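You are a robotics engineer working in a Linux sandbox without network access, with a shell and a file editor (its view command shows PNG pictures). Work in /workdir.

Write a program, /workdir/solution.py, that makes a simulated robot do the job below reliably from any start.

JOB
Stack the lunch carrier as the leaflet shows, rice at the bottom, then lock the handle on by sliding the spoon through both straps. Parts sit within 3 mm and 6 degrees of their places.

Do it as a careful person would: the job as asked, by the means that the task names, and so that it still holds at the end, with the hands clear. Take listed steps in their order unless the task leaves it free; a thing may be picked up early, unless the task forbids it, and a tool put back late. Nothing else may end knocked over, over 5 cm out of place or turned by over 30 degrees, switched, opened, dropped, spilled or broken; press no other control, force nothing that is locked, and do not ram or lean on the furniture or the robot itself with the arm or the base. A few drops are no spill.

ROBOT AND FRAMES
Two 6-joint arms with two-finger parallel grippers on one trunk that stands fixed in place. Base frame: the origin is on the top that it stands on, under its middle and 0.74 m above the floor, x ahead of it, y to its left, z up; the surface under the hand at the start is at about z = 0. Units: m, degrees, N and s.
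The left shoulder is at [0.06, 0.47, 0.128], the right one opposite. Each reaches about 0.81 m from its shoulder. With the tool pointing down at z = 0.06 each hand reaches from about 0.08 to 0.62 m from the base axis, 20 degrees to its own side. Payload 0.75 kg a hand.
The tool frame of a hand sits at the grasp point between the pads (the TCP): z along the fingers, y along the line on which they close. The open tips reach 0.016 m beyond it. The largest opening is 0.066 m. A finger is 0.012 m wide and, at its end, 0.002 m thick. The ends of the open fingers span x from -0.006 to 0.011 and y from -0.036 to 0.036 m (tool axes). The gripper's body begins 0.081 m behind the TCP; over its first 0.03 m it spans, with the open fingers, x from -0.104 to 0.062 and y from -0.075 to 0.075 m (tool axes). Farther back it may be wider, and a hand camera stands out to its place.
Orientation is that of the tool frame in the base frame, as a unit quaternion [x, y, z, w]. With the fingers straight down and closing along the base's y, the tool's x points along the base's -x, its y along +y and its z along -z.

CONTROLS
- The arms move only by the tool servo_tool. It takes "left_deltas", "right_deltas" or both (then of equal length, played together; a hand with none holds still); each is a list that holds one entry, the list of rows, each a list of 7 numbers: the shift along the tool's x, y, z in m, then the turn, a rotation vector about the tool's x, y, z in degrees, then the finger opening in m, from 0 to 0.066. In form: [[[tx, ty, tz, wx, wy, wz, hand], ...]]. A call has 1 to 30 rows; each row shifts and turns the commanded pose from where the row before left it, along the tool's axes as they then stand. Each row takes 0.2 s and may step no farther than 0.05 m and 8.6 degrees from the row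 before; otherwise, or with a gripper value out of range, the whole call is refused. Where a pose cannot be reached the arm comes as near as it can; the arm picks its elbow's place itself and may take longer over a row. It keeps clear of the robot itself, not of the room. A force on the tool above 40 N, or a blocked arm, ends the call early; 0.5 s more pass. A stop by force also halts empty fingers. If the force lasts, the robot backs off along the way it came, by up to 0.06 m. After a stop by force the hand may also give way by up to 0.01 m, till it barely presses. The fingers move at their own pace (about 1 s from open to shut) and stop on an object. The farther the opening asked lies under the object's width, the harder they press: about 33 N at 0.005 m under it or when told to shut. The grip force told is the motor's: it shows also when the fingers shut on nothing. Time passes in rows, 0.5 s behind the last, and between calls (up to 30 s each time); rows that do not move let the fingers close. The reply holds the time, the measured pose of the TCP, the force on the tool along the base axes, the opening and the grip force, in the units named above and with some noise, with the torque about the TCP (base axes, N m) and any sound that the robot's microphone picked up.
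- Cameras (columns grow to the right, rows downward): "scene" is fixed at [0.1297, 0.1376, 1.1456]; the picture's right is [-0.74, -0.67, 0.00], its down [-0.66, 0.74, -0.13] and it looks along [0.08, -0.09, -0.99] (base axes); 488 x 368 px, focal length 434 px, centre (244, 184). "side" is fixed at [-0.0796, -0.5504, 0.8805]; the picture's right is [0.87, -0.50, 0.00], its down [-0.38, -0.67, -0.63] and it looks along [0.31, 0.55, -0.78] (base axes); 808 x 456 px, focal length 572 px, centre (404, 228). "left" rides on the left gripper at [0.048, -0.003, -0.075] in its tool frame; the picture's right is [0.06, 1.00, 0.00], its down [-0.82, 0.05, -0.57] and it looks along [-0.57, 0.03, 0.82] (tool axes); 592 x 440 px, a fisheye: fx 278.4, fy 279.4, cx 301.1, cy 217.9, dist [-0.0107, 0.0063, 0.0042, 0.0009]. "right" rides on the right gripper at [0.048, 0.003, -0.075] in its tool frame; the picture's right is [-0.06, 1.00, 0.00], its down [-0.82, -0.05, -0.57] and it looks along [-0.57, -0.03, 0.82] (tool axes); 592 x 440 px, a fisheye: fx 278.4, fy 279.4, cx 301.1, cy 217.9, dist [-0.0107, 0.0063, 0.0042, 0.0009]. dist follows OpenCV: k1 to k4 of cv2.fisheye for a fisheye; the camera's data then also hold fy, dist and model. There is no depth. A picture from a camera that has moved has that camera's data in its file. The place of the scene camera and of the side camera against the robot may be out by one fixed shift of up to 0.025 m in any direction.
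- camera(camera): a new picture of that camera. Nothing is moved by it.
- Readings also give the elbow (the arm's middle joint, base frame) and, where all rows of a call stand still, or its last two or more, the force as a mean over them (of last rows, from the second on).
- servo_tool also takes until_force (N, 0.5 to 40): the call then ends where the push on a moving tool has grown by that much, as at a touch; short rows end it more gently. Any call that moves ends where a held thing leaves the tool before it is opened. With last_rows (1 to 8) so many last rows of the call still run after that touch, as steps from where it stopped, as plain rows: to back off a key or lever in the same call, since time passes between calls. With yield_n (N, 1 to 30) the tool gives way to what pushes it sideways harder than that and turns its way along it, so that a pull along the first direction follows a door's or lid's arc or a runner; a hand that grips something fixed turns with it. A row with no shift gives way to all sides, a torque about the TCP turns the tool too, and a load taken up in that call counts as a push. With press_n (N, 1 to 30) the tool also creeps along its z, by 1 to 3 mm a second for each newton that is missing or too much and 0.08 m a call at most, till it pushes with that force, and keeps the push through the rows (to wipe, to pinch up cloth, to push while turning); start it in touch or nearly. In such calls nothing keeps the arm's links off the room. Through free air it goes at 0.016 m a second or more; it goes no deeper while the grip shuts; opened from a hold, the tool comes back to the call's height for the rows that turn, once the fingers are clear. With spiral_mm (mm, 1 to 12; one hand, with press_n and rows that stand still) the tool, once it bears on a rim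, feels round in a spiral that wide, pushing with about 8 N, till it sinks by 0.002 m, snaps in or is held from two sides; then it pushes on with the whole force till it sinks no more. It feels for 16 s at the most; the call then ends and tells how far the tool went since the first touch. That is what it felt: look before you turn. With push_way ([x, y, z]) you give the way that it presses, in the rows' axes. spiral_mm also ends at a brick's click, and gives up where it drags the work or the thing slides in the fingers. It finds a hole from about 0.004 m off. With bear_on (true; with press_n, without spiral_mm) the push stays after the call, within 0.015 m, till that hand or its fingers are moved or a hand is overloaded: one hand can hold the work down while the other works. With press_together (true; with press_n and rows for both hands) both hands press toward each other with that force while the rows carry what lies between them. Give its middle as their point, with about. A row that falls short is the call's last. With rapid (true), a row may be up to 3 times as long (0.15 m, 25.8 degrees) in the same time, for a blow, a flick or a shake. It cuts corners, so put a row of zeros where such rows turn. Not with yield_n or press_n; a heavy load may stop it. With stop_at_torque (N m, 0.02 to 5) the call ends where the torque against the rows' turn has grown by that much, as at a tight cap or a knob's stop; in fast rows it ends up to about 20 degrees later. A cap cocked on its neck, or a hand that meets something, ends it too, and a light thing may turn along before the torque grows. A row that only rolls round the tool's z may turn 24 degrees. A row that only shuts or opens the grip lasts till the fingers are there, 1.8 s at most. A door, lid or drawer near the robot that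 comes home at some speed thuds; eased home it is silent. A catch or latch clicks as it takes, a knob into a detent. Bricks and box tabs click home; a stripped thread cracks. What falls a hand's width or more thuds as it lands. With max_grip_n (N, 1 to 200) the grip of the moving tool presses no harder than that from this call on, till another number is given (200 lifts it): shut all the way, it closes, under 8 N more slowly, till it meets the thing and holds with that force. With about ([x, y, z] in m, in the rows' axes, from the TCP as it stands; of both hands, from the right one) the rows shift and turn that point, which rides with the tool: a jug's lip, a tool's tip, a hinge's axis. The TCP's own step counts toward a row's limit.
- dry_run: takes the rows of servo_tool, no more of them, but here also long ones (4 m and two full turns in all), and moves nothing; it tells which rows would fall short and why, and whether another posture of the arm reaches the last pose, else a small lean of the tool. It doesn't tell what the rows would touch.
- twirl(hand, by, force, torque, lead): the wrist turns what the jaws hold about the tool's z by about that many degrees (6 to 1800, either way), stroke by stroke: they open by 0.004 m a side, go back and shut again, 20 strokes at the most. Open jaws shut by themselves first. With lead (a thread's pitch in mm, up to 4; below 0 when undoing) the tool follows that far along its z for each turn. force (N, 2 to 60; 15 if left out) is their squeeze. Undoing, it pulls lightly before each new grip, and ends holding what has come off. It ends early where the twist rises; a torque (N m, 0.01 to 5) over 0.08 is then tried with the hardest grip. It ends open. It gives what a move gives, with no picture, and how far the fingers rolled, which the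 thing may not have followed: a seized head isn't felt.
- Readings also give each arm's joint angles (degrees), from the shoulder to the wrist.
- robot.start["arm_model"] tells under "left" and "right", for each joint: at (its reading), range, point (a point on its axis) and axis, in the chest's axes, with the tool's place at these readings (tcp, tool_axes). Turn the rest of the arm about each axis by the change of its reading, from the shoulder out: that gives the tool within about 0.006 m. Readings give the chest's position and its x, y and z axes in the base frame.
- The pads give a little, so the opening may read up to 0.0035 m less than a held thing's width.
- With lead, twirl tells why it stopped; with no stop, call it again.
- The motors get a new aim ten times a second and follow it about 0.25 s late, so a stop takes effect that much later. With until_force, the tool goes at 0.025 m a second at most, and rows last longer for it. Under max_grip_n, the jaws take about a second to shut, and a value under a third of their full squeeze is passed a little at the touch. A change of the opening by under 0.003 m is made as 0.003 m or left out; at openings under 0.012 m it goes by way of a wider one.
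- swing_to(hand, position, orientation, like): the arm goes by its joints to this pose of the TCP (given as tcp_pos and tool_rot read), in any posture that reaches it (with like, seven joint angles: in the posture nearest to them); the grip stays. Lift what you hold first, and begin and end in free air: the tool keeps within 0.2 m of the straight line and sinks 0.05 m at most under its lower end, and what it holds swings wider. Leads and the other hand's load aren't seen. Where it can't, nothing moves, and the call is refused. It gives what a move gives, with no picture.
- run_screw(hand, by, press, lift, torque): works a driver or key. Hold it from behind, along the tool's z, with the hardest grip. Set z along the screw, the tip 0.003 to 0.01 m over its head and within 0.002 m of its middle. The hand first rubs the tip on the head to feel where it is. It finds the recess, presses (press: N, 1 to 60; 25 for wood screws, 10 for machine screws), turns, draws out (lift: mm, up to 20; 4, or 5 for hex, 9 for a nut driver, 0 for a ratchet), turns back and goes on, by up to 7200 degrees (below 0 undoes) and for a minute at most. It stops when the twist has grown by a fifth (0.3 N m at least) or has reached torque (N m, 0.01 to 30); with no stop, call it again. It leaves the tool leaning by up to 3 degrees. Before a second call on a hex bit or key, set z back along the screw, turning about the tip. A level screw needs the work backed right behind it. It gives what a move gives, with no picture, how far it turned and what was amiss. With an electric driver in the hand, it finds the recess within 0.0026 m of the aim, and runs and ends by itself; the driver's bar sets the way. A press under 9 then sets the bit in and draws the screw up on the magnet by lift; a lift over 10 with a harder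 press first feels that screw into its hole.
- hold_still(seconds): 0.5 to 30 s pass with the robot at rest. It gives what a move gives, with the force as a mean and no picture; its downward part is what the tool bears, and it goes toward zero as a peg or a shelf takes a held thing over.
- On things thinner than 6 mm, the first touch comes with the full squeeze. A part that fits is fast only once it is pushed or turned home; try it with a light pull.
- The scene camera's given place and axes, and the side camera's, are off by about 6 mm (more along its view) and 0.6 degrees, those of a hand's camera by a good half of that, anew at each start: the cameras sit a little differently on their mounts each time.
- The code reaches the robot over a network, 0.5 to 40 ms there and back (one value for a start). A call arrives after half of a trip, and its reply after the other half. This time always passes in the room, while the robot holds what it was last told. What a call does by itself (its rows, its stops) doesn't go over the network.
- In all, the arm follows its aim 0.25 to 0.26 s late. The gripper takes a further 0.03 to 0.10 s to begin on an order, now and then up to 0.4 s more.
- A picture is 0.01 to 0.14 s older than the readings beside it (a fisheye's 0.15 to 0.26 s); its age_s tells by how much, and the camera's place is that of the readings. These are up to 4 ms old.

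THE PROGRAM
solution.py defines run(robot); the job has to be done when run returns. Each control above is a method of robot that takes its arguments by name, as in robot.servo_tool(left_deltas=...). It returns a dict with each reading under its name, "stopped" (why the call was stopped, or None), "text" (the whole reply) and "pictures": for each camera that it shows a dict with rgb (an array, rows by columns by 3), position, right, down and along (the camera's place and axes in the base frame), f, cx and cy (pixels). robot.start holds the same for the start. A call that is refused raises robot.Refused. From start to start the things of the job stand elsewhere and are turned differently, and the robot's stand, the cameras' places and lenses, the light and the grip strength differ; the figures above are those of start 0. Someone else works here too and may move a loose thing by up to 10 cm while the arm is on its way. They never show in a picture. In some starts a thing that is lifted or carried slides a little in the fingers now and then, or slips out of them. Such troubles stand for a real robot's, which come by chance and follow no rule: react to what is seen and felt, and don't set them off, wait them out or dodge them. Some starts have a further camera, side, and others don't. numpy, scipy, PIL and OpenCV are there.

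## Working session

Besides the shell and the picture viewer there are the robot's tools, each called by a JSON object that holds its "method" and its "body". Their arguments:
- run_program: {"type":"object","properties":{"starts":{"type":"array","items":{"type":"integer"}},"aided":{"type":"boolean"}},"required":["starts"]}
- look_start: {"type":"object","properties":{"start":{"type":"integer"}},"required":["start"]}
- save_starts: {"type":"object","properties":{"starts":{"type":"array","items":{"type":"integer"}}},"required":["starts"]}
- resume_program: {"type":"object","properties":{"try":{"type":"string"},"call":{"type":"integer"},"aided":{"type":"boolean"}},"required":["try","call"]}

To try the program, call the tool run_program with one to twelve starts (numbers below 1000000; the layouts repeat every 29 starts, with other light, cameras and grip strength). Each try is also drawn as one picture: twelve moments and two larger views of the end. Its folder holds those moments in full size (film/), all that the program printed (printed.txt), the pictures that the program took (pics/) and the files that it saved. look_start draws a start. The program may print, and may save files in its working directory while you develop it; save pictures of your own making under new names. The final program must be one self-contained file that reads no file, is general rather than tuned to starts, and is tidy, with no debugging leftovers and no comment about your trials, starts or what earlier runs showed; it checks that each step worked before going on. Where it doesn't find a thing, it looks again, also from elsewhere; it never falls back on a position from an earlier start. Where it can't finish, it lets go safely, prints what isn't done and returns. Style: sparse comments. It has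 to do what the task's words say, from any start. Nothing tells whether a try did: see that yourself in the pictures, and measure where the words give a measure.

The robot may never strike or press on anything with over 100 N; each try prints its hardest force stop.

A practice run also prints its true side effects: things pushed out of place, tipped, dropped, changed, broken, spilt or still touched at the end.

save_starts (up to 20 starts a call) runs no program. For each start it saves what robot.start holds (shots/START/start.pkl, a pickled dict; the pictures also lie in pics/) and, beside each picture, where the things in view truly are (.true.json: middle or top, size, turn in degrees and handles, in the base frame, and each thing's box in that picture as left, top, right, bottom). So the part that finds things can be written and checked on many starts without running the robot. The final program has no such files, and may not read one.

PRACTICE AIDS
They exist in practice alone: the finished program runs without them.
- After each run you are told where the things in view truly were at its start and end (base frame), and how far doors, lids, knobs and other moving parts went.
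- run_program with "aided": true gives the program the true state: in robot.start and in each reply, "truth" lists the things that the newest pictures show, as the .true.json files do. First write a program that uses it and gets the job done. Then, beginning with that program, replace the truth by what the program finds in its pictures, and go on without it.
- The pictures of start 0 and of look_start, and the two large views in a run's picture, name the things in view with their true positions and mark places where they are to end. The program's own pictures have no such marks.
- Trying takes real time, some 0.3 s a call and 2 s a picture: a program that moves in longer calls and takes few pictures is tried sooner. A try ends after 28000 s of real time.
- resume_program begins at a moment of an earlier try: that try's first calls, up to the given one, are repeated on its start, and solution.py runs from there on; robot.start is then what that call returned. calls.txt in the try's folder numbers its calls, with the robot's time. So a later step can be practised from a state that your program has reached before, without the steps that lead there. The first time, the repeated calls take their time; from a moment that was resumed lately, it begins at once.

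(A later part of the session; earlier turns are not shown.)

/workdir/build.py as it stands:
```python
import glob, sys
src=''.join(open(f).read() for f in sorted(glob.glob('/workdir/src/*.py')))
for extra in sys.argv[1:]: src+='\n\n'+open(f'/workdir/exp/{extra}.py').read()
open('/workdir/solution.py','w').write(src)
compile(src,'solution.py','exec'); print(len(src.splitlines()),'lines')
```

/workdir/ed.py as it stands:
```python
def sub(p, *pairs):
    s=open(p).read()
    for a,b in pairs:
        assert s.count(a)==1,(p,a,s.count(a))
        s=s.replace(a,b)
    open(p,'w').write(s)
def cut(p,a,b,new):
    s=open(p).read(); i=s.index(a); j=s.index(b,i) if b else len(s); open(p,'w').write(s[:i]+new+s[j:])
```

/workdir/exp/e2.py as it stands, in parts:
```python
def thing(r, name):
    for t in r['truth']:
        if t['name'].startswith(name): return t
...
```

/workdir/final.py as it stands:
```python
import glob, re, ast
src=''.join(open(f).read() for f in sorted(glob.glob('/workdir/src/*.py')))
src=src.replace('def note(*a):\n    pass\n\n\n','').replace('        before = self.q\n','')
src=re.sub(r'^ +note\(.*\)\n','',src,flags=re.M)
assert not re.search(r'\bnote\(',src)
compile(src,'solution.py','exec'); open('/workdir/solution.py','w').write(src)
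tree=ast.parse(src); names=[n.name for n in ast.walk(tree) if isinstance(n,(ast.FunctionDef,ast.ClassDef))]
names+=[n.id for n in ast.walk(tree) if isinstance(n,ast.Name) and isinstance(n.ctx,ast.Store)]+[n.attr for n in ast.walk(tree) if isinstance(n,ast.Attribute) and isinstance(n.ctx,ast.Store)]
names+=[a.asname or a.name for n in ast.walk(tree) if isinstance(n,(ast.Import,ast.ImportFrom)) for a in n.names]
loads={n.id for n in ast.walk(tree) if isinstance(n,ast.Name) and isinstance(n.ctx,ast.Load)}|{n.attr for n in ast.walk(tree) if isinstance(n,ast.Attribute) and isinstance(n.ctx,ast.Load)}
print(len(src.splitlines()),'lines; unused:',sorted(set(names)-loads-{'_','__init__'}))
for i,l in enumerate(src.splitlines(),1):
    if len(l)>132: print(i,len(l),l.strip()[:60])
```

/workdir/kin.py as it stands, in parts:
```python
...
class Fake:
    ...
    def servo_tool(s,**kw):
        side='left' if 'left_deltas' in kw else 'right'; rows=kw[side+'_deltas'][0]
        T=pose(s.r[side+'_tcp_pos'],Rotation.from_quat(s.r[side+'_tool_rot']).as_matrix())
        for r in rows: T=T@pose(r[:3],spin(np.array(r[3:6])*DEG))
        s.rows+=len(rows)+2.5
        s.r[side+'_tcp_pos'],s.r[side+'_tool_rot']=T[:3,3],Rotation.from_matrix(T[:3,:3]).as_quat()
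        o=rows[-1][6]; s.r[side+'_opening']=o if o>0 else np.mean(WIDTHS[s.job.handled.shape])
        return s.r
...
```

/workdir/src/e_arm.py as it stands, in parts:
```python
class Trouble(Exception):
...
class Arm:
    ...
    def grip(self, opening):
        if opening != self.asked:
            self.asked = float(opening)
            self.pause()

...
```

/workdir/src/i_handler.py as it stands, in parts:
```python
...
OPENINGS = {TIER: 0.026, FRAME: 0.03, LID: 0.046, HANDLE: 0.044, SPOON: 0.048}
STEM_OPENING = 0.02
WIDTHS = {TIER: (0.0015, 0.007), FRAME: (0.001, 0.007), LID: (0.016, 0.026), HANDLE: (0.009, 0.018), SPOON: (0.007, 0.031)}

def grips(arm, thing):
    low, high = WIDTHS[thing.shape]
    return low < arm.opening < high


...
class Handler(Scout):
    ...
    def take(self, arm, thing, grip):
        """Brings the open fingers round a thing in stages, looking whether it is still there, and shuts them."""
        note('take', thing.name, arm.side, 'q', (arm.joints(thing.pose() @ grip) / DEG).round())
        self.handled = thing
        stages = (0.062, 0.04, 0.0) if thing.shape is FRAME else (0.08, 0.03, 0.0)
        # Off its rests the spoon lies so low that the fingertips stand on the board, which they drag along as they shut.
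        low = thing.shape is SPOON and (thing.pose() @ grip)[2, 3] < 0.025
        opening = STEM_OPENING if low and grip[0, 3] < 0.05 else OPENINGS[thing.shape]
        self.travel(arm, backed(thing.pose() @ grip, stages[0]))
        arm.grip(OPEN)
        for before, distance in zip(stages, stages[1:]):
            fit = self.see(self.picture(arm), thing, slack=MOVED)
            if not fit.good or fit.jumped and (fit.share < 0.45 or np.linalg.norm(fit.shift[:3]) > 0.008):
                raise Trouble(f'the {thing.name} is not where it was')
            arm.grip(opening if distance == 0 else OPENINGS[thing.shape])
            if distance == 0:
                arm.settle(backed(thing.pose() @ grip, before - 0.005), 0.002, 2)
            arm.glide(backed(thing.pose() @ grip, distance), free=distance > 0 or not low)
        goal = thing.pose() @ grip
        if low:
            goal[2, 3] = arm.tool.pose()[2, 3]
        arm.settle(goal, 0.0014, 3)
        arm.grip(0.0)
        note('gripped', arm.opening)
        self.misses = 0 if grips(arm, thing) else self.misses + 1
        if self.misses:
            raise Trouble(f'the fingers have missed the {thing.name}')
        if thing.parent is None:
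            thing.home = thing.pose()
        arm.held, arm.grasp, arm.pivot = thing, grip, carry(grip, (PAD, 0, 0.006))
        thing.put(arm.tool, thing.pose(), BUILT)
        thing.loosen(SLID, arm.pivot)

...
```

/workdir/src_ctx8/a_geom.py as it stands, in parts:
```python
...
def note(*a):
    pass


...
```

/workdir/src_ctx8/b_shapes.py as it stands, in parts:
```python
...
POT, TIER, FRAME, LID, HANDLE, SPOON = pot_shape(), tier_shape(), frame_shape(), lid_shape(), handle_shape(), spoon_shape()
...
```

```bash
cd /workdir && python - <<'E'
import ed
def sub(p,a,b): ed.sub(p,(a,b))
f='src/i_handler.py'
sub(f,'''        opening = STEM_OPENING if low and grip[0, 3] < 0.05 else OPENINGS[thing.shape]
''','''        by_bowl = thing.shape is SPOON and grip[0, 3] > 0.05
        opening = STEM_OPENING if low and not by_bowl else OPENINGS[thing.shape]
''')
sub(f,'''        arm.grip(0.0)
        note('gripped', arm.opening)
        self.misses = 0 if grips(arm, thing) else self.misses + 1
        if self.misses:
            raise Trouble(f'the fingers have missed the {thing.name}')
''','''        self.misses += 1
        arm.grip(0.0)
        note('gripped', arm.opening)
        if not grips(arm, thing) or by_bowl and arm.opening < BOWL_WIDTH:
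            raise Trouble(f'the fingers have missed the {thing.name}')
        self.misses = 0
''')
sub(f,'STEM_OPENING = 0.02\n','STEM_OPENING, BOWL_WIDTH = 0.02, 0.023\n')
E
grep -h -A40 "take spoon" runs/02[3-9]_*/log.txt runs/03*/log.txt | grep -v "^  " | awk '/take /{p=$4} /gripped/{if(p=="spoon")print substr($4,1,5)}' | sort | uniq -c | tr '\n' ';'; echo; ./kall.sh | awk '{print $2}' | sort | uniq -c; python build.py rec log flip
```

```text
     34 0.0;     46 0.008;     15 0.009;      1 0.010;      1 0.011;      2 0.012;      3 0.013;      1 0.014;      1 0.016;      1 0.017;      2 0.019;      1 0.02;      1 0.021;      4 0.022;      2 0.024;      3 0.026;      5 0.027;     51 0.028;
     29 FAIL
1959 lines
```

```bash
cd /workdir && head -c 400 /tmp/k1.txt; echo; for f in runs/02[3-9]_*/log.txt runs/03*/log.txt; do grep -v "^  " $f | awk -v f=${f:5:13} '/\] take /{p=$4} n{print f, w, substr($0,index($0,"]")+2,50); n=0} /gripped/{if(p=="spoon" && $4>0.0195 && $4<0.027){n=1;w=$4}}'; done
```

```text
the fingers have missed the spoon
the fingers have missed the spoon
the fingers have missed the spoon
0 FAIL KeyError() note 15s rows593s pics123 [0.28 0.06] fram:l rice:l samb:l koot:l bean:l beet:l lid:r hand:r spoo:r TROUBLE the fingers have missed the spoon spoo:r spoo:r TROUBLE the fingers have missed the spoon spoo:r turn over True [ 0.31  -0.22   0.015] 165 spoo:r spoo:r
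the fingers have mi
031_start2917 0.0268 TROUBLE the spoon is not seen in the fingers
031_start2917 0.0242 TROUBLE the spoon is not seen in the fingers
031_start2917 0.0221 TROUBLE the spoon is not seen in the fingers
031_start2917 0.0224 TROUBLE the spoon is not seen in the fingers
031_start2917 0.0224 TROUBLE the spoon is not seen in the fingers
031_start2917 0.026 TROUBLE the spoon is not seen in the fingers
031_start2935 0.02 STOP stopped in row 4 (right hand): the force on t
031_start2935 0.0244 TROUBLE the spoon is not seen in the fingers
031_start2935 0.0216 TROUBLE the spoon is not seen in the fingers
031_start2935 0.0229 TROUBLE the spoon is not seen in the fingers
032_start2935 0.026 STOP stopped in row 3 (right hand): the held thing
```

```bash
cd /workdir && sed -i 's/STEM_OPENING, BOWL_WIDTH = 0.02, 0.023/STEM_OPENING, BOWL_WIDTH = 0.02, 0.0245/' src/i_handler.py && sed -i 's/else np.mean(WIDTHS\[s.job.handled.shape\])/else .028 if s.job.handled.shape is SPOON else np.mean(WIDTHS[s.job.handled.shape])/' kin.py && ./kall.sh | awk '{print $2}' | sort | uniq -c; python final.py; cp solution.py final_v4.py; diff final_v3.py final_v4.py
```

```text
     29 ok
1851 lines; unused: ['run']
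772c772
<     def servo(self, rows):
---
>     def servo(self, rows, **options):
775c775
<                 reply = self.world.robot.servo_tool(**{self.side + '_deltas': [rows[i:i + 30]]})
---
>                 reply = self.world.robot.servo_tool(**{self.side + '_deltas': [rows[i:i + 30]]}, **options)
836,837c836,837
<     def pause(self):
<         self.servo([[0.0] * 6 + [self.asked]] * 2)
---
>     def pause(self, **options):
>         self.servo([[0.0] * 6 + [self.asked]] * 2, **options)
1301a1302
> TIP_GRIPS = [(0, pinch((-0.086, 0, 0.0015), closing, 0.01)) for closing in (90, 270)]
1302a1304
> STEM_OPENING, BOWL_WIDTH = 0.02, 0.0245
1324a1327,1335
> def somersault():
>     """Moves of the spoon's tip that raise it till the spoon hangs, swing that past the plumb line and lay it down end for end."""
>     tip, length, lean = pose(-0.086 * EX), 0.186, 40
>     way = [pose(t * (length + 0.01) * EZ) for t in eased(20)]
>     way += [way[-1] @ turned(EY, t * lean) for t in eased(10)]
>     way += [pose(length * (np.sin(a) * EX + np.cos(a) * EZ)) @ turned(EY, lean * np.cos(a)) for a in eased(40) * np.pi / 2]
>     return tip @ np.array(way) @ inv(tip)
> 
> 
1377a1389,1392
>         # Off its rests the spoon lies so low that the fingertips stand on the board, which they drag along as they shut.
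>         low = thing.shape is SPOON and (thing.pose() @ grip)[2, 3] < 0.025
>         by_bowl = thing.shape is SPOON and grip[0, 3] > 0.05
>         opening = STEM_OPENING if low and not by_bowl else OPENINGS[thing.shape]
1384c1399
<             arm.grip(OPENINGS[thing.shape])
---
>             arm.grip(opening if distance == 0 else OPENINGS[thing.shape])
1387c1402
<             arm.glide(backed(thing.pose() @ grip, distance))
---
>             arm.glide(backed(thing.pose() @ grip, distance), free=distance > 0 or not low)
1389,1390c1404
<         if thing.shape is SPOON and goal[2, 3] < 0.025:
<             # Off its rests it lies so low that the fingertips stand on the surface.
---
>         if low:
1392a1407
>         self.misses += 1
1394,1395c1409
<         self.misses = 0 if grips(arm, thing) else self.misses + 1
<         if self.misses:
---
>         if not grips(arm, thing) or by_bowl and arm.opening < BOWL_WIDTH:
1396a1411
>         self.misses = 0
1409,1410c1424,1426
<         arm.held.loosen(spread(0.2, 0.3), arm.pivot)
<         return grips(arm, arm.held) and any(self.see(view, arm.held, 0.33, slack, arm.pivot).good for slack in self.slacks(arm.held))
---
>         load = arm.held
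>         load.loosen(spread(0.2, 0.3), arm.pivot)
>         return grips(arm, load) and any(self.see(view, load, 0.33, slack, arm.pivot).good for slack in self.slacks(load))
1445a1462,1476
>     def turn_over(self, arm, spoon):
>         """Lays the spoon on its other side, if there is room; lying hollow side down, its bowl gives no hold."""
>         home = levelled(spoon.pose(), spoon.pose()[2, 3] + 0.003)
>         chosen = self.choose(arm, spoon, home, TIP_GRIPS, [home @ somersault()])
>         if not chosen:
>             return
>         self.take(arm, spoon, chosen[0])
>         try:
>             arm.pause(max_grip_n=3)
>             arm.play(arm.joints(home @ somersault() @ arm.grasp), free=False)
>         finally:
>             arm.pause(max_grip_n=200)
>         self.let_go(arm, None, home @ turned(EZ, 180), NEW)
>         self.find_again(spoon)
> 
1454c1485
<              (0, 0, 0.5), (0.051, 0, 0.4), (0.067, 0, 0.3), (0.0774, 0, 0), (0.0774, 0, 0))
---
>              (0, 0, 0.5), (0.051, 0, 0.4), (0.067, 0, 0.3), (0.0777, 0, 0), (0.0777, 0, 0))
1473c1504
<     stand, turn, stacked, rightings, aside = None, None, 0, 0, 0.0
---
>     stand, turn, stacked, fumbles, rightings, aside = None, None, 0, 0, 0, 0.0
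1499c1530
<         within = 0.0022 if part.shape is SPOON else 0.0032
---
>         within = 0.002 if part.shape is SPOON else 0.0032
1587a1619,1624
>         if part.shape is SPOON and self.misses % 2 and not self.engaged(part):
>             self.relay(part, arm, self.courses(part, TURNS[SPOON]))
>             self.fumbles += 1
>             if self.fumbles % 2 == 0:
>                 self.park(self.other(arm))
>                 self.turn_over(arm, part)
1592c1629
<             if chosen and not (part.shape is SPOON and self.misses % 2 and not self.engaged(part)):
---
>             if chosen:
```

{"method": "run_program", "body": {"starts": [2957,2958,2959,2960,2961,2962,2963,2964,2965,2966,2967,2968]}}

```text
start 2957: the program ran to its end; ended at 860 s after 485 calls; force stops 0; side effects: none; picture: runs/036_start2957/film.png
truly, at the start (base frame, m): carrier frame middle [0.334, 0.098, 0.124], turned -174.0 degrees; rice tier middle [0.421, 0.271, 0.031], turned 93.0 degrees; sambar tier middle [0.254, -0.106, 0.031], turned 163.0 degrees; kootu tier middle [0.259, 0.492, 0.031], turned -84.0 degrees; beans tier middle [0.212, 0.276, 0.029], turned 4.0 degrees; beetroot tier middle [0.438, 0.484, 0.031], turned 40.0 degrees; carrier lid middle [0.264, -0.315, 0.02], turned -146.0 degrees; carrier handle middle [0.385, -0.115, 0.037], turned -90.0 degrees; locking spoon middle [0.453, -0.222, 0.019], turned -90.0 degrees; draining board middle [0.345, -0.185, 0.01], turned -90.0 degrees; lunch carrier leaflet middle [0.638, -0.007, 0.133], turned -92.0 degrees; draining board middle [0.349, 0.358, 0.004], turned -82.0 degrees
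truly, at the end (base frame, m): carrier frame middle [0.279, 0.047, 0.124], turned -113.0 degrees; rice tier middle [0.279, 0.047, 0.027], turned -112.0 degrees; sambar tier middle [0.278, 0.047, 0.067], turned 67.0 degrees; kootu tier middle [0.279, 0.047, 0.107], turned 67.0 degrees; beans tier middle [0.279, 0.046, 0.147], turned -112.0 degrees; beetroot tier middle [0.28, 0.047, 0.187], turned -113.0 degrees; carrier lid middle [0.281, 0.046, 0.216], turned -64.0 degrees; carrier handle middle [0.279, 0.048, 0.258], turned -113.0 degrees; locking spoon middle [0.27, 0.028, 0.231], turned -113.0 degrees; draining board middle [0.349, 0.358, 0.004], turned -82.0 degrees; draining board middle [0.345, -0.185, 0.01], turned -90.0 degrees; draining board middle [0.35, -0.38, -0.176], turned -90.0 degrees
the beans is not where it was
the carrier is stacked and locked

start 2958: the program ran to its end; ended at 763 s after 433 calls; force stops 0; side effects: none; picture: runs/036_start2958/film.png
truly, at the start (base frame, m): carrier frame middle [0.329, 0.071, 0.124], turned 164.0 degrees; rice tier middle [0.426, 0.239, 0.031], turned 81.0 degrees; sambar tier middle [0.259, -0.103, 0.031], turned -88.0 degrees; kootu tier middle [0.222, 0.424, 0.031], turned -69.0 degrees; beans tier middle [0.23, 0.256, 0.031], turned -76.0 degrees; beetroot tier middle [0.488, 0.444, 0.03], turned -153.0 degrees; carrier lid middle [0.235, -0.318, 0.02], turned 113.0 degrees; carrier handle middle [0.372, -0.109, 0.037], turned -88.0 degrees; locking spoon middle [0.444, -0.214, 0.019], turned -88.0 degrees; lunch carrier leaflet middle [0.641, 0.128, 0.133], turned -91.0 degrees; draining board middle [0.347, 0.343, 0.004], turned -90.0 degrees; draining board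 middle [0.334, -0.18, 0.01], turned -88.0 degrees
truly, at the end (base frame, m): carrier frame middle [0.275, 0.052, 0.124], turned -113.0 degrees; rice tier middle [0.275, 0.051, 0.027], turned -113.0 degrees; sambar tier middle [0.275, 0.051, 0.067], turned -113.0 degrees; kootu tier middle [0.275, 0.052, 0.107], turned 67.0 degrees; beans tier middle [0.276, 0.052, 0.147], turned 67.0 degrees; beetroot tier middle [0.276, 0.052, 0.187], turned -113.0 degrees; carrier lid middle [0.275, 0.052, 0.216], turned -75.0 degrees; carrier handle middle [0.276, 0.053, 0.258], turned -113.0 degrees; locking spoon middle [0.266, 0.031, 0.231], turned -113.0 degrees; draining board middle [0.347, 0.343, 0.004], turned -90.0 degrees; draining board middle [0.334, -0.18, 0.01], turned -88.0 degrees; lunch carrier leaflet middle [0.641, 0.128, 0.133], turned -91.0 degrees
the carrier is stacked and locked

start 2959: the program ran to its end; ended at 777 s after 437 calls; force stops 0; side effects: none; picture: runs/036_start2959/film.png
truly, at the start (base frame, m): carrier frame middle [0.296, 0.074, 0.124], turned 157.0 degrees; rice tier middle [0.355, 0.255, 0.031], turned -165.0 degrees; sambar tier middle [0.23, -0.107, 0.031], turned -89.0 degrees; kootu tier middle [0.243, 0.488, 0.031], turned 79.0 degrees; beans tier middle [0.189, 0.288, 0.028], turned 175.0 degrees; beetroot tier middle [0.472, 0.495, 0.031], turned 99.0 degrees; carrier lid middle [0.26, -0.338, 0.02], turned -12.0 degrees; carrier handle middle [0.385, -0.115, 0.037], turned -90.0 degrees; locking spoon middle [0.453, -0.222, 0.019], turned -90.0 degrees; draining board middle [0.345, -0.185, 0.01], turned -90.0 degrees; lunch carrier leaflet middle [0.62, 0.087, 0.133], turned -94.0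 degrees; draining board middle [0.345, 0.345, 0.004], turned -90.0 degrees
truly, at the end (base frame, m): carrier frame middle [0.285, 0.053, 0.124], turned 67.0 degrees; rice tier middle [0.286, 0.052, 0.027], turned -113.0 degrees; sambar tier middle [0.286, 0.051, 0.067], turned -113.0 degrees; kootu tier middle [0.286, 0.052, 0.107], turned -113.0 degrees; beans tier middle [0.286, 0.052, 0.147], turned 67.0 degrees; beetroot tier middle [0.286, 0.052, 0.187], turned 67.0 degrees; carrier lid middle [0.285, 0.052, 0.216], turned -169.0 degrees; carrier handle middle [0.285, 0.053, 0.258], turned -113.0 degrees; locking spoon middle [0.275, 0.031, 0.231], turned -113.0 degrees; draining board middle [0.345, 0.345, 0.004], turned -90.0 degrees; draining board middle [0.345, -0.185, 0.01], turned -90.0 degrees; lunch carrier leaflet middle [0.62, 0.087, 0.133], turned -94.0 degrees
the carrier is stacked and locked

start 2960: the program ran to its end; ended at 828 s after 483 calls; force stops 0; side effects: none; picture: runs/036_start2960/film.png
truly, at the start (base frame, m): carrier frame middle [0.282, 0.072, 0.124], turned 173.0 degrees; rice tier middle [0.438, 0.265, 0.031], turned 130.0 degrees; sambar tier middle [0.231, -0.116, 0.031], turned 155.0 degrees; kootu tier middle [0.269, 0.443, 0.031], turned 14.0 degrees; beans tier middle [0.228, 0.24, 0.031], turned 41.0 degrees; beetroot tier middle [0.467, 0.451, 0.031], turned 49.0 degrees; carrier lid middle [0.317, -0.344, 0.02], turned -31.0 degrees; carrier handle middle [0.374, -0.117, 0.037], turned -84.0 degrees; locking spoon middle [0.452, -0.217, 0.019], turned -84.0 degrees; draining board middle [0.341, -0.191, 0.01], turned -84.0 degrees; lunch carrier leaflet middle [0.63, 0.08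, 0.133], turned -90.0 degrees; draining board middle [0.345, 0.345, 0.004], turned -90.0 degrees
truly, at the end (base frame, m): carrier frame middle [0.28, 0.039, 0.124], turned -113.0 degrees; rice tier middle [0.28, 0.039, 0.027], turned -113.0 degrees; sambar tier middle [0.281, 0.038, 0.067], turned 66.0 degrees; kootu tier middle [0.28, 0.038, 0.107], turned 67.0 degrees; beans tier middle [0.28, 0.038, 0.147], turned -113.0 degrees; beetroot tier middle [0.28, 0.038, 0.187], turned -113.0 degrees; carrier lid middle [0.28, 0.039, 0.216], turned -82.0 degrees; carrier handle middle [0.279, 0.039, 0.258], turned -113.0 degrees; locking spoon middle [0.271, 0.018, 0.231], turned -113.0 degrees; draining board middle [0.345, 0.345, 0.004], turned -90.0 degrees; draining board middle [0.341, -0.191, 0.01], turned -84.0 degrees; lunch carrier leaflet middle [0.63, 0.08, 0.133], turned -90.0 degrees
the carrier is stacked and locked

start 2961: the program ran to its end; ended at 1195 s after 714 calls; force stops 0; side effects: none; picture: runs/036_start2961/film.png
truly, at the start (base frame, m): carrier frame middle [0.363, 0.096, 0.124], turned 17.0 degrees; rice tier middle [0.431, 0.297, 0.031], turned -21.0 degrees; sambar tier middle [0.229, -0.087, 0.031], turned 71.0 degrees; kootu tier middle [0.258, 0.46, 0.031], turned 83.0 degrees; beans tier middle [0.212, 0.302, 0.031], turned -6.0 degrees; beetroot tier middle [0.431, 0.506, 0.031], turned -179.0 degrees; carrier lid middle [0.338, -0.346, 0.019], turned -74.0 degrees; carrier handle middle [0.385, -0.115, 0.037], turned -90.0 degrees; locking spoon middle [0.453, -0.223, 0.019], turned -90.0 degrees; draining board middle [0.345, -0.185, 0.01], turned -90.0 degrees; lunch carrier leaflet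 middle [0.63, 0.039, 0.133], turned -92.0 degrees; draining board middle [0.345, 0.368, 0.004], turned -97.0 degrees
truly, at the end (base frame, m): carrier frame middle [0.283, 0.048, 0.124], turned 77.0 degrees; rice tier middle [0.283, 0.047, 0.027], turned -102.0 degrees; sambar tier middle [0.282, 0.046, 0.067], turned 76.0 degrees; kootu tier middle [0.283, 0.046, 0.107], turned -103.0 degrees; beans tier middle [0.282, 0.046, 0.147], turned -103.0 degrees; beetroot tier middle [0.283, 0.047, 0.187], turned 77.0 degrees; carrier lid middle [0.283, 0.047, 0.216], turned -101.0 degrees; carrier handle middle [0.283, 0.048, 0.258], turned -103.0 degrees; locking spoon middle [0.278, 0.026, 0.231], turned -103.0 degrees; draining board middle [0.345, 0.368, 0.004], turned -97.0 degrees; draining board middle [0.345, -0.185, 0.01], turned -90.0 degrees; lunch carrier leaflet middle [0.63, 0.039, 0.133], turned -92.0 degrees
the left arm stopped in row 8 (left hand): the held thing left the tool; the commanded pose is now the measured one
the beans is caught on its way in
the spoon has turned in the fingers
the spoon has turned in the fingers
the spoon has turned in the fingers
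the right arm stopped in row 9 (right hand): the held thing left the tool; the commanded pose is now the measured one
the spoon is caught on its way in
the carrier is stacked and locked

start 2962: the program ran to its end; ended at 863 s after 493 calls; force stops 0; side effects: none; picture: runs/036_start2962/film.png
truly, at the start (base frame, m): carrier frame middle [0.31, 0.08, 0.124], turned -90.0 degrees; rice tier middle [0.434, 0.255, 0.031], turned 81.0 degrees; sambar tier middle [0.207, -0.084, 0.03], turned -35.0 degrees; kootu tier middle [0.223, 0.485, 0.031], turned -108.0 degrees; beans tier middle [0.278, 0.294, 0.031], turned -99.0 degrees; beetroot tier middle [0.438, 0.469, 0.031], turned 107.0 degrees; carrier lid middle [0.314, -0.297, 0.02], turned 35.0 degrees; carrier handle middle [0.385, -0.115, 0.037], turned -90.0 degrees; locking spoon middle [0.453, -0.223, 0.019], turned -90.0 degrees; lunch carrier leaflet middle [0.627, 0.074, 0.133], turned -93.0 degrees; draining board middle [0.332, 0.354, 0.004], turned -90.0 degrees; draining board middle [0.345, -0.185, 0.01], turned -90.0 degrees
truly, at the end (base frame, m): carrier frame middle [0.28, 0.049, 0.124], turned -110.0 degrees; rice tier middle [0.281, 0.049, 0.027], turned -110.0 degrees; sambar tier middle [0.281, 0.048, 0.067], turned -110.0 degrees; kootu tier middle [0.28, 0.048, 0.107], turned 70.0 degrees; beans tier middle [0.28, 0.049, 0.147], turned -109.0 degrees; beetroot tier middle [0.28, 0.049, 0.187], turned 70.0 degrees; carrier lid middle [0.279, 0.049, 0.216], turned 58.0 degrees; carrier handle middle [0.28, 0.049, 0.258], turned -110.0 degrees; locking spoon middle [0.273, 0.027, 0.231], turned -109.0 degrees; draining board middle [0.332, 0.354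, 0.004], turned -90.0 degrees; draining board middle [0.345, -0.185, 0.01], turned -90.0 degrees; lunch carrier leaflet middle [0.627, 0.074, 0.133], turned -93.0 degrees
the carrier is stacked and locked

start 2963: the program ran to its end; ended at 904 s after 515 calls; force stops 0; side effects: none; picture: runs/036_start2963/film.png
truly, at the start (base frame, m): carrier frame middle [0.31, 0.08, 0.124], turned -90.0 degrees; rice tier middle [0.449, 0.18, 0.029], turned 174.0 degrees; sambar tier middle [0.273, -0.105, 0.031], turned -90.0 degrees; kootu tier middle [0.23, 0.513, 0.029], turned 109.0 degrees; beans tier middle [0.267, 0.235, 0.031], turned -75.0 degrees; beetroot tier middle [0.49, 0.478, 0.029], turned -161.0 degrees; carrier lid middle [0.248, -0.265, 0.02], turned -152.0 degrees; carrier handle middle [0.385, -0.115, 0.037], turned -90.0 degrees; locking spoon middle [0.453, -0.223, 0.019], turned -90.0 degrees; draining board middle [0.345, -0.185, 0.01], turned -90.0 degrees; draining board middle [0.345, 0.345, 0.004], turned -90.0 degrees; lunch carrier leaflet middle [0.642, 0.077, 0.133], turned -90.0 degrees
truly, at the end (base frame, m): carrier frame middle [0.283, 0.052, 0.124], turned -113.0 degrees; rice tier middle [0.283, 0.051, 0.027], turned 67.0 degrees; sambar tier middle [0.284, 0.051, 0.067], turned -114.0 degrees; kootu tier middle [0.283, 0.052, 0.107], turned -114.0 degrees; beans tier middle [0.282, 0.051, 0.147], turned -113.0 degrees; beetroot tier middle [0.283, 0.052, 0.187], turned -114.0 degrees; carrier lid middle [0.283, 0.052, 0.216], turned -41.0 degrees; carrier handle middle [0.284, 0.053, 0.258], turned -114.0 degrees; locking spoon middle [0.274, 0.031, 0.231], turned -114.0 degrees; draining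 board middle [0.345, 0.345, 0.004], turned -90.0 degrees; draining board middle [0.345, -0.185, 0.01], turned -90.0 degrees; lunch carrier leaflet middle [0.642, 0.077, 0.133], turned -90.0 degrees
the sambar is not where it was
the carrier is stacked and locked

start 2964: the program ran to its end; ended at 1179 s after 652 calls; force stops 0; side effects: none; picture: runs/036_start2964/film.png
truly, at the start (base frame, m): carrier frame middle [0.31, 0.08, 0.124], turned -90.0 degrees; rice tier middle [0.421, 0.28, 0.031], turned -97.0 degrees; sambar tier middle [0.232, -0.139, 0.031], turned -172.0 degrees; kootu tier middle [0.239, 0.486, 0.031], turned 148.0 degrees; beans tier middle [0.287, 0.284, 0.031], turned 70.0 degrees; beetroot tier middle [0.45, 0.462, 0.031], turned 19.0 degrees; carrier lid middle [0.322, -0.334, 0.02], turned 78.0 degrees; carrier handle middle [0.417, -0.051, 0.037], turned -177.0 degrees; locking spoon middle [0.456, -0.234, 0.019], turned -89.0 degrees; draining board middle [0.347, -0.199, 0.01], turned -89.0 degrees; draining board middle [0.359, 0.368, 0.004], turned -97.0 degrees; lunch carrier leaflet middle [0.636, 0.146, 0.133], turned -88.0 degrees
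truly, at the end (base frame, m): carrier frame middle [0.282, 0.042, 0.124], turned -115.0 degrees; rice tier middle [0.283, 0.042, 0.027], turned 65.0 degrees; sambar tier middle [0.282, 0.042, 0.067], turned 64.0 degrees; kootu tier middle [0.282, 0.041, 0.107], turned -115.0 degrees; beans tier middle [0.282, 0.041, 0.147], turned -115.0 degrees; beetroot tier middle [0.282, 0.042, 0.187], turned -115.0 degrees; carrier lid middle [0.281, 0.042, 0.216], turned -156.0 degrees; carrier handle middle [0.282, 0.043, 0.258], turned -115.0 degrees; locking spoon middle [0.273, 0.023, 0.231], turned -114.0 degrees; draining board middle [0.359, 0.368, 0.004], turned -97.0 degrees; draining board middle [0.347, -0.199, 0.01], turned -89.0 degrees; lunch carrier leaflet middle [0.636, 0.146, 0.133], turned -88.0 degrees
the rice is not where it was
the left arm stopped in row 6 (left hand): the held thing left the tool; the commanded pose is now the measured one
the left arm stopped in row 10 (left hand): the held thing left the tool; the commanded pose is now the measured one
the right arm stopped in row 9 (right hand): the held thing left the tool; the commanded pose is now the measured one
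a pose is out of the right arm's reach
a pose is out of the right arm's reach
a pose is out of the right arm's reach
the carrier is stacked and locked

start 2965: the program ran to its end; ended at 903 s after 518 calls; force stops 0; side effects: none; picture: runs/036_start2965/film.png
truly, at the start (base frame, m): carrier frame middle [0.273, 0.081, 0.124], turned 169.0 degrees; rice tier middle [0.433, 0.205, 0.031], turned -77.0 degrees; sambar tier middle [0.229, -0.119, 0.031], turned 93.0 degrees; kootu tier middle [0.273, 0.425, 0.031], turned -90.0 degrees; beans tier middle [0.197, 0.245, 0.029], turned -46.0 degrees; beetroot tier middle [0.426, 0.499, 0.031], turned 149.0 degrees; carrier lid middle [0.332, -0.298, 0.02], turned 145.0 degrees; carrier handle middle [0.372, -0.115, 0.037], turned -85.0 degrees; locking spoon middle [0.449, -0.217, 0.019], turned -85.0 degrees; draining board middle [0.338, -0.188, 0.01], turned -85.0 degrees; draining board middle [0.345, 0.345, 0.004], turned -90.0 degrees; lunch carrier leaflet middle [0.633, 0.1, 0.133], turned -89.0 degrees
truly, at the end (base frame, m): carrier frame middle [0.286, 0.043, 0.124], turned -114.0 degrees; rice tier middle [0.287, 0.042, 0.027], turned -114.0 degrees; sambar tier middle [0.287, 0.041, 0.067], turned -114.0 degrees; kootu tier middle [0.287, 0.041, 0.107], turned 66.0 degrees; beans tier middle [0.287, 0.042, 0.147], turned -114.0 degrees; beetroot tier middle [0.286, 0.043, 0.187], turned -113.0 degrees; carrier lid middle [0.286, 0.044, 0.216], turned 110.0 degrees; carrier handle middle [0.287, 0.043, 0.258], turned -114.0 degrees; locking spoon middle [0.278, 0.023, 0.231], turned -113.0 degrees; draining board middle [0.345, 0.345, 0.004], turned -90.0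 degrees; draining board middle [0.338, -0.188, 0.01], turned -85.0 degrees; lunch carrier leaflet middle [0.633, 0.1, 0.133], turned -89.0 degrees
the carrier is stacked and locked

start 2966: the program ran to its end; ended at 841 s after 464 calls; force stops 0; side effects: none; picture: runs/036_start2966/film.png
truly, at the start (base frame, m): carrier frame middle [0.322, 0.067, 0.124], turned 83.0 degrees; rice tier middle [0.427, 0.243, 0.031], turned 27.0 degrees; sambar tier middle [0.239, -0.097, 0.031], turned -11.0 degrees; kootu tier middle [0.256, 0.48, 0.031], turned -150.0 degrees; beans tier middle [0.216, 0.279, 0.031], turned -173.0 degrees; beetroot tier middle [0.479, 0.42, 0.03], turned 117.0 degrees; carrier lid middle [0.246, -0.256, 0.02], turned 126.0 degrees; carrier handle middle [0.385, -0.115, 0.037], turned -90.0 degrees; locking spoon middle [0.453, -0.222, 0.019], turned -90.0 degrees; draining board middle [0.345, -0.185, 0.01], turned -90.0 degrees; lunch carrier leaflet middle [0.633, 0.083, 0.133], turned -91.0 degrees; draining board middle [0.338, 0.346, 0.004], turned -90.0 degrees
truly, at the end (base frame, m): carrier frame middle [0.142, 0.042, 0.124], turned 82.0 degrees; rice tier middle [0.142, 0.041, 0.027], turned 82.0 degrees; sambar tier middle [0.143, 0.041, 0.067], turned -98.0 degrees; kootu tier middle [0.142, 0.042, 0.107], turned 82.0 degrees; beans tier middle [0.143, 0.041, 0.147], turned -98.0 degrees; beetroot tier middle [0.142, 0.042, 0.187], turned -98.0 degrees; carrier lid middle [0.141, 0.042, 0.216], turned -124.0 degrees; carrier handle middle [0.389, -0.114, 0.037], turned -91.0 degrees; locking spoon middle [0.453, -0.222, 0.019], turned -90.0 degrees; draining board middle [0.338, 0.346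, 0.004], turned -90.0 degrees; draining board middle [0.345, -0.185, 0.01], turned -90.0 degrees; lunch carrier leaflet middle [0.633, 0.083, 0.133], turned -91.0 degrees
the left hand finds no place to look from
the left hand finds no place to look from
the left hand finds no place to look from
the left hand finds no place to look from
the left hand finds no place to look from
the left hand finds no place to look from
the left hand finds no place to look from
the left hand finds no place to look from
the left hand finds no place to look from
the left hand finds no place to look from
the left hand finds no place to look from
the left hand finds no place to look from
not in place: handle, spoon

start 2967: the program ran to its end; ended at 842 s after 479 calls; force stops 0; side effects: none; picture: runs/036_start2967/film.png
truly, at the start (base frame, m): carrier frame middle [0.31, 0.08, 0.124], turned -90.0 degrees; rice tier middle [0.435, 0.257, 0.031], turned -94.0 degrees; sambar tier middle [0.223, -0.063, 0.031], turned -176.0 degrees; kootu tier middle [0.239, 0.461, 0.031], turned -38.0 degrees; beans tier middle [0.295, 0.228, 0.031], turned -5.0 degrees; beetroot tier middle [0.416, 0.457, 0.031], turned 61.0 degrees; carrier lid middle [0.262, -0.318, 0.02], turned -87.0 degrees; carrier handle middle [0.385, -0.115, 0.037], turned -90.0 degrees; locking spoon middle [0.453, -0.223, 0.019], turned -90.0 degrees; lunch carrier leaflet middle [0.636, 0.099, 0.133], turned -91.0 degrees; draining board middle [0.345, -0.185, 0.01], turned -90.0 degrees; draining board middle [0.368, 0.341, 0.004], turned -94.0 degrees
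truly, at the end (base frame, m): carrier frame middle [0.291, 0.048, 0.124], turned -114.0 degrees; rice tier middle [0.291, 0.048, 0.027], turned -115.0 degrees; sambar tier middle [0.291, 0.048, 0.067], turned 66.0 degrees; kootu tier middle [0.291, 0.047, 0.107], turned 66.0 degrees; beans tier middle [0.29, 0.047, 0.147], turned 65.0 degrees; beetroot tier middle [0.29, 0.048, 0.187], turned -114.0 degrees; carrier lid middle [0.29, 0.049, 0.216], turned -78.0 degrees; carrier handle middle [0.29, 0.048, 0.258], turned -114.0 degrees; locking spoon middle [0.28, 0.028, 0.231], turned -114.0 degrees; draining board middle [0.368, 0.341, 0.004], turned -94.0 degrees; draining board middle [0.345, -0.185, 0.01], turned -90.0 degrees; lunch carrier leaflet middle [0.636, 0.099, 0.133], turned -91.0 degrees
the carrier is stacked and locked

start 2968: the program ran to its end; ended at 798 s after 462 calls; force stops 0; side effects: none; picture: runs/036_start2968/film.png
truly, at the start (base frame, m): carrier frame middle [0.279, 0.084, 0.124], turned -145.0 degrees; rice tier middle [0.454, 0.205, 0.031], turned -86.0 degrees; sambar tier middle [0.246, -0.12, 0.031], turned -172.0 degrees; kootu tier middle [0.355, 0.385, 0.031], turned -18.0 degrees; beans tier middle [0.188, 0.29, 0.027], turned -165.0 degrees; beetroot tier middle [0.458, 0.422, 0.031], turned 157.0 degrees; carrier lid middle [0.257, -0.289, 0.02], turned 14.0 degrees; carrier handle middle [0.394, -0.115, 0.037], turned -92.0 degrees; locking spoon middle [0.458, -0.225, 0.019], turned -92.0 degrees; draining board middle [0.352, -0.183, 0.01], turned -92.0 degrees; lunch carrier leaflet middle [0.641, 0.078, 0.133], turned -89.0 degrees; draining board middle [0.352, 0.345, 0.004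], turned -88.0 degrees
truly, at the end (base frame, m): carrier frame middle [0.281, 0.06, 0.124], turned -113.0 degrees; rice tier middle [0.282, 0.059, 0.027], turned -114.0 degrees; sambar tier middle [0.281, 0.059, 0.067], turned -114.0 degrees; kootu tier middle [0.282, 0.059, 0.107], turned -113.0 degrees; beans tier middle [0.281, 0.059, 0.147], turned 67.0 degrees; beetroot tier middle [0.28, 0.06, 0.187], turned 67.0 degrees; carrier lid middle [0.28, 0.06, 0.216], turned -142.0 degrees; carrier handle middle [0.281, 0.06, 0.258], turned -113.0 degrees; locking spoon middle [0.273, 0.039, 0.231], turned -113.0 degrees; draining board middle [0.352, 0.345, 0.004], turned -88.0 degrees; draining board middle [0.352, -0.183, 0.01], turned -92.0 degrees; lunch carrier leaflet middle [0.641, 0.078, 0.133], turned -89.0 degrees
the carrier is stacked and locked
```

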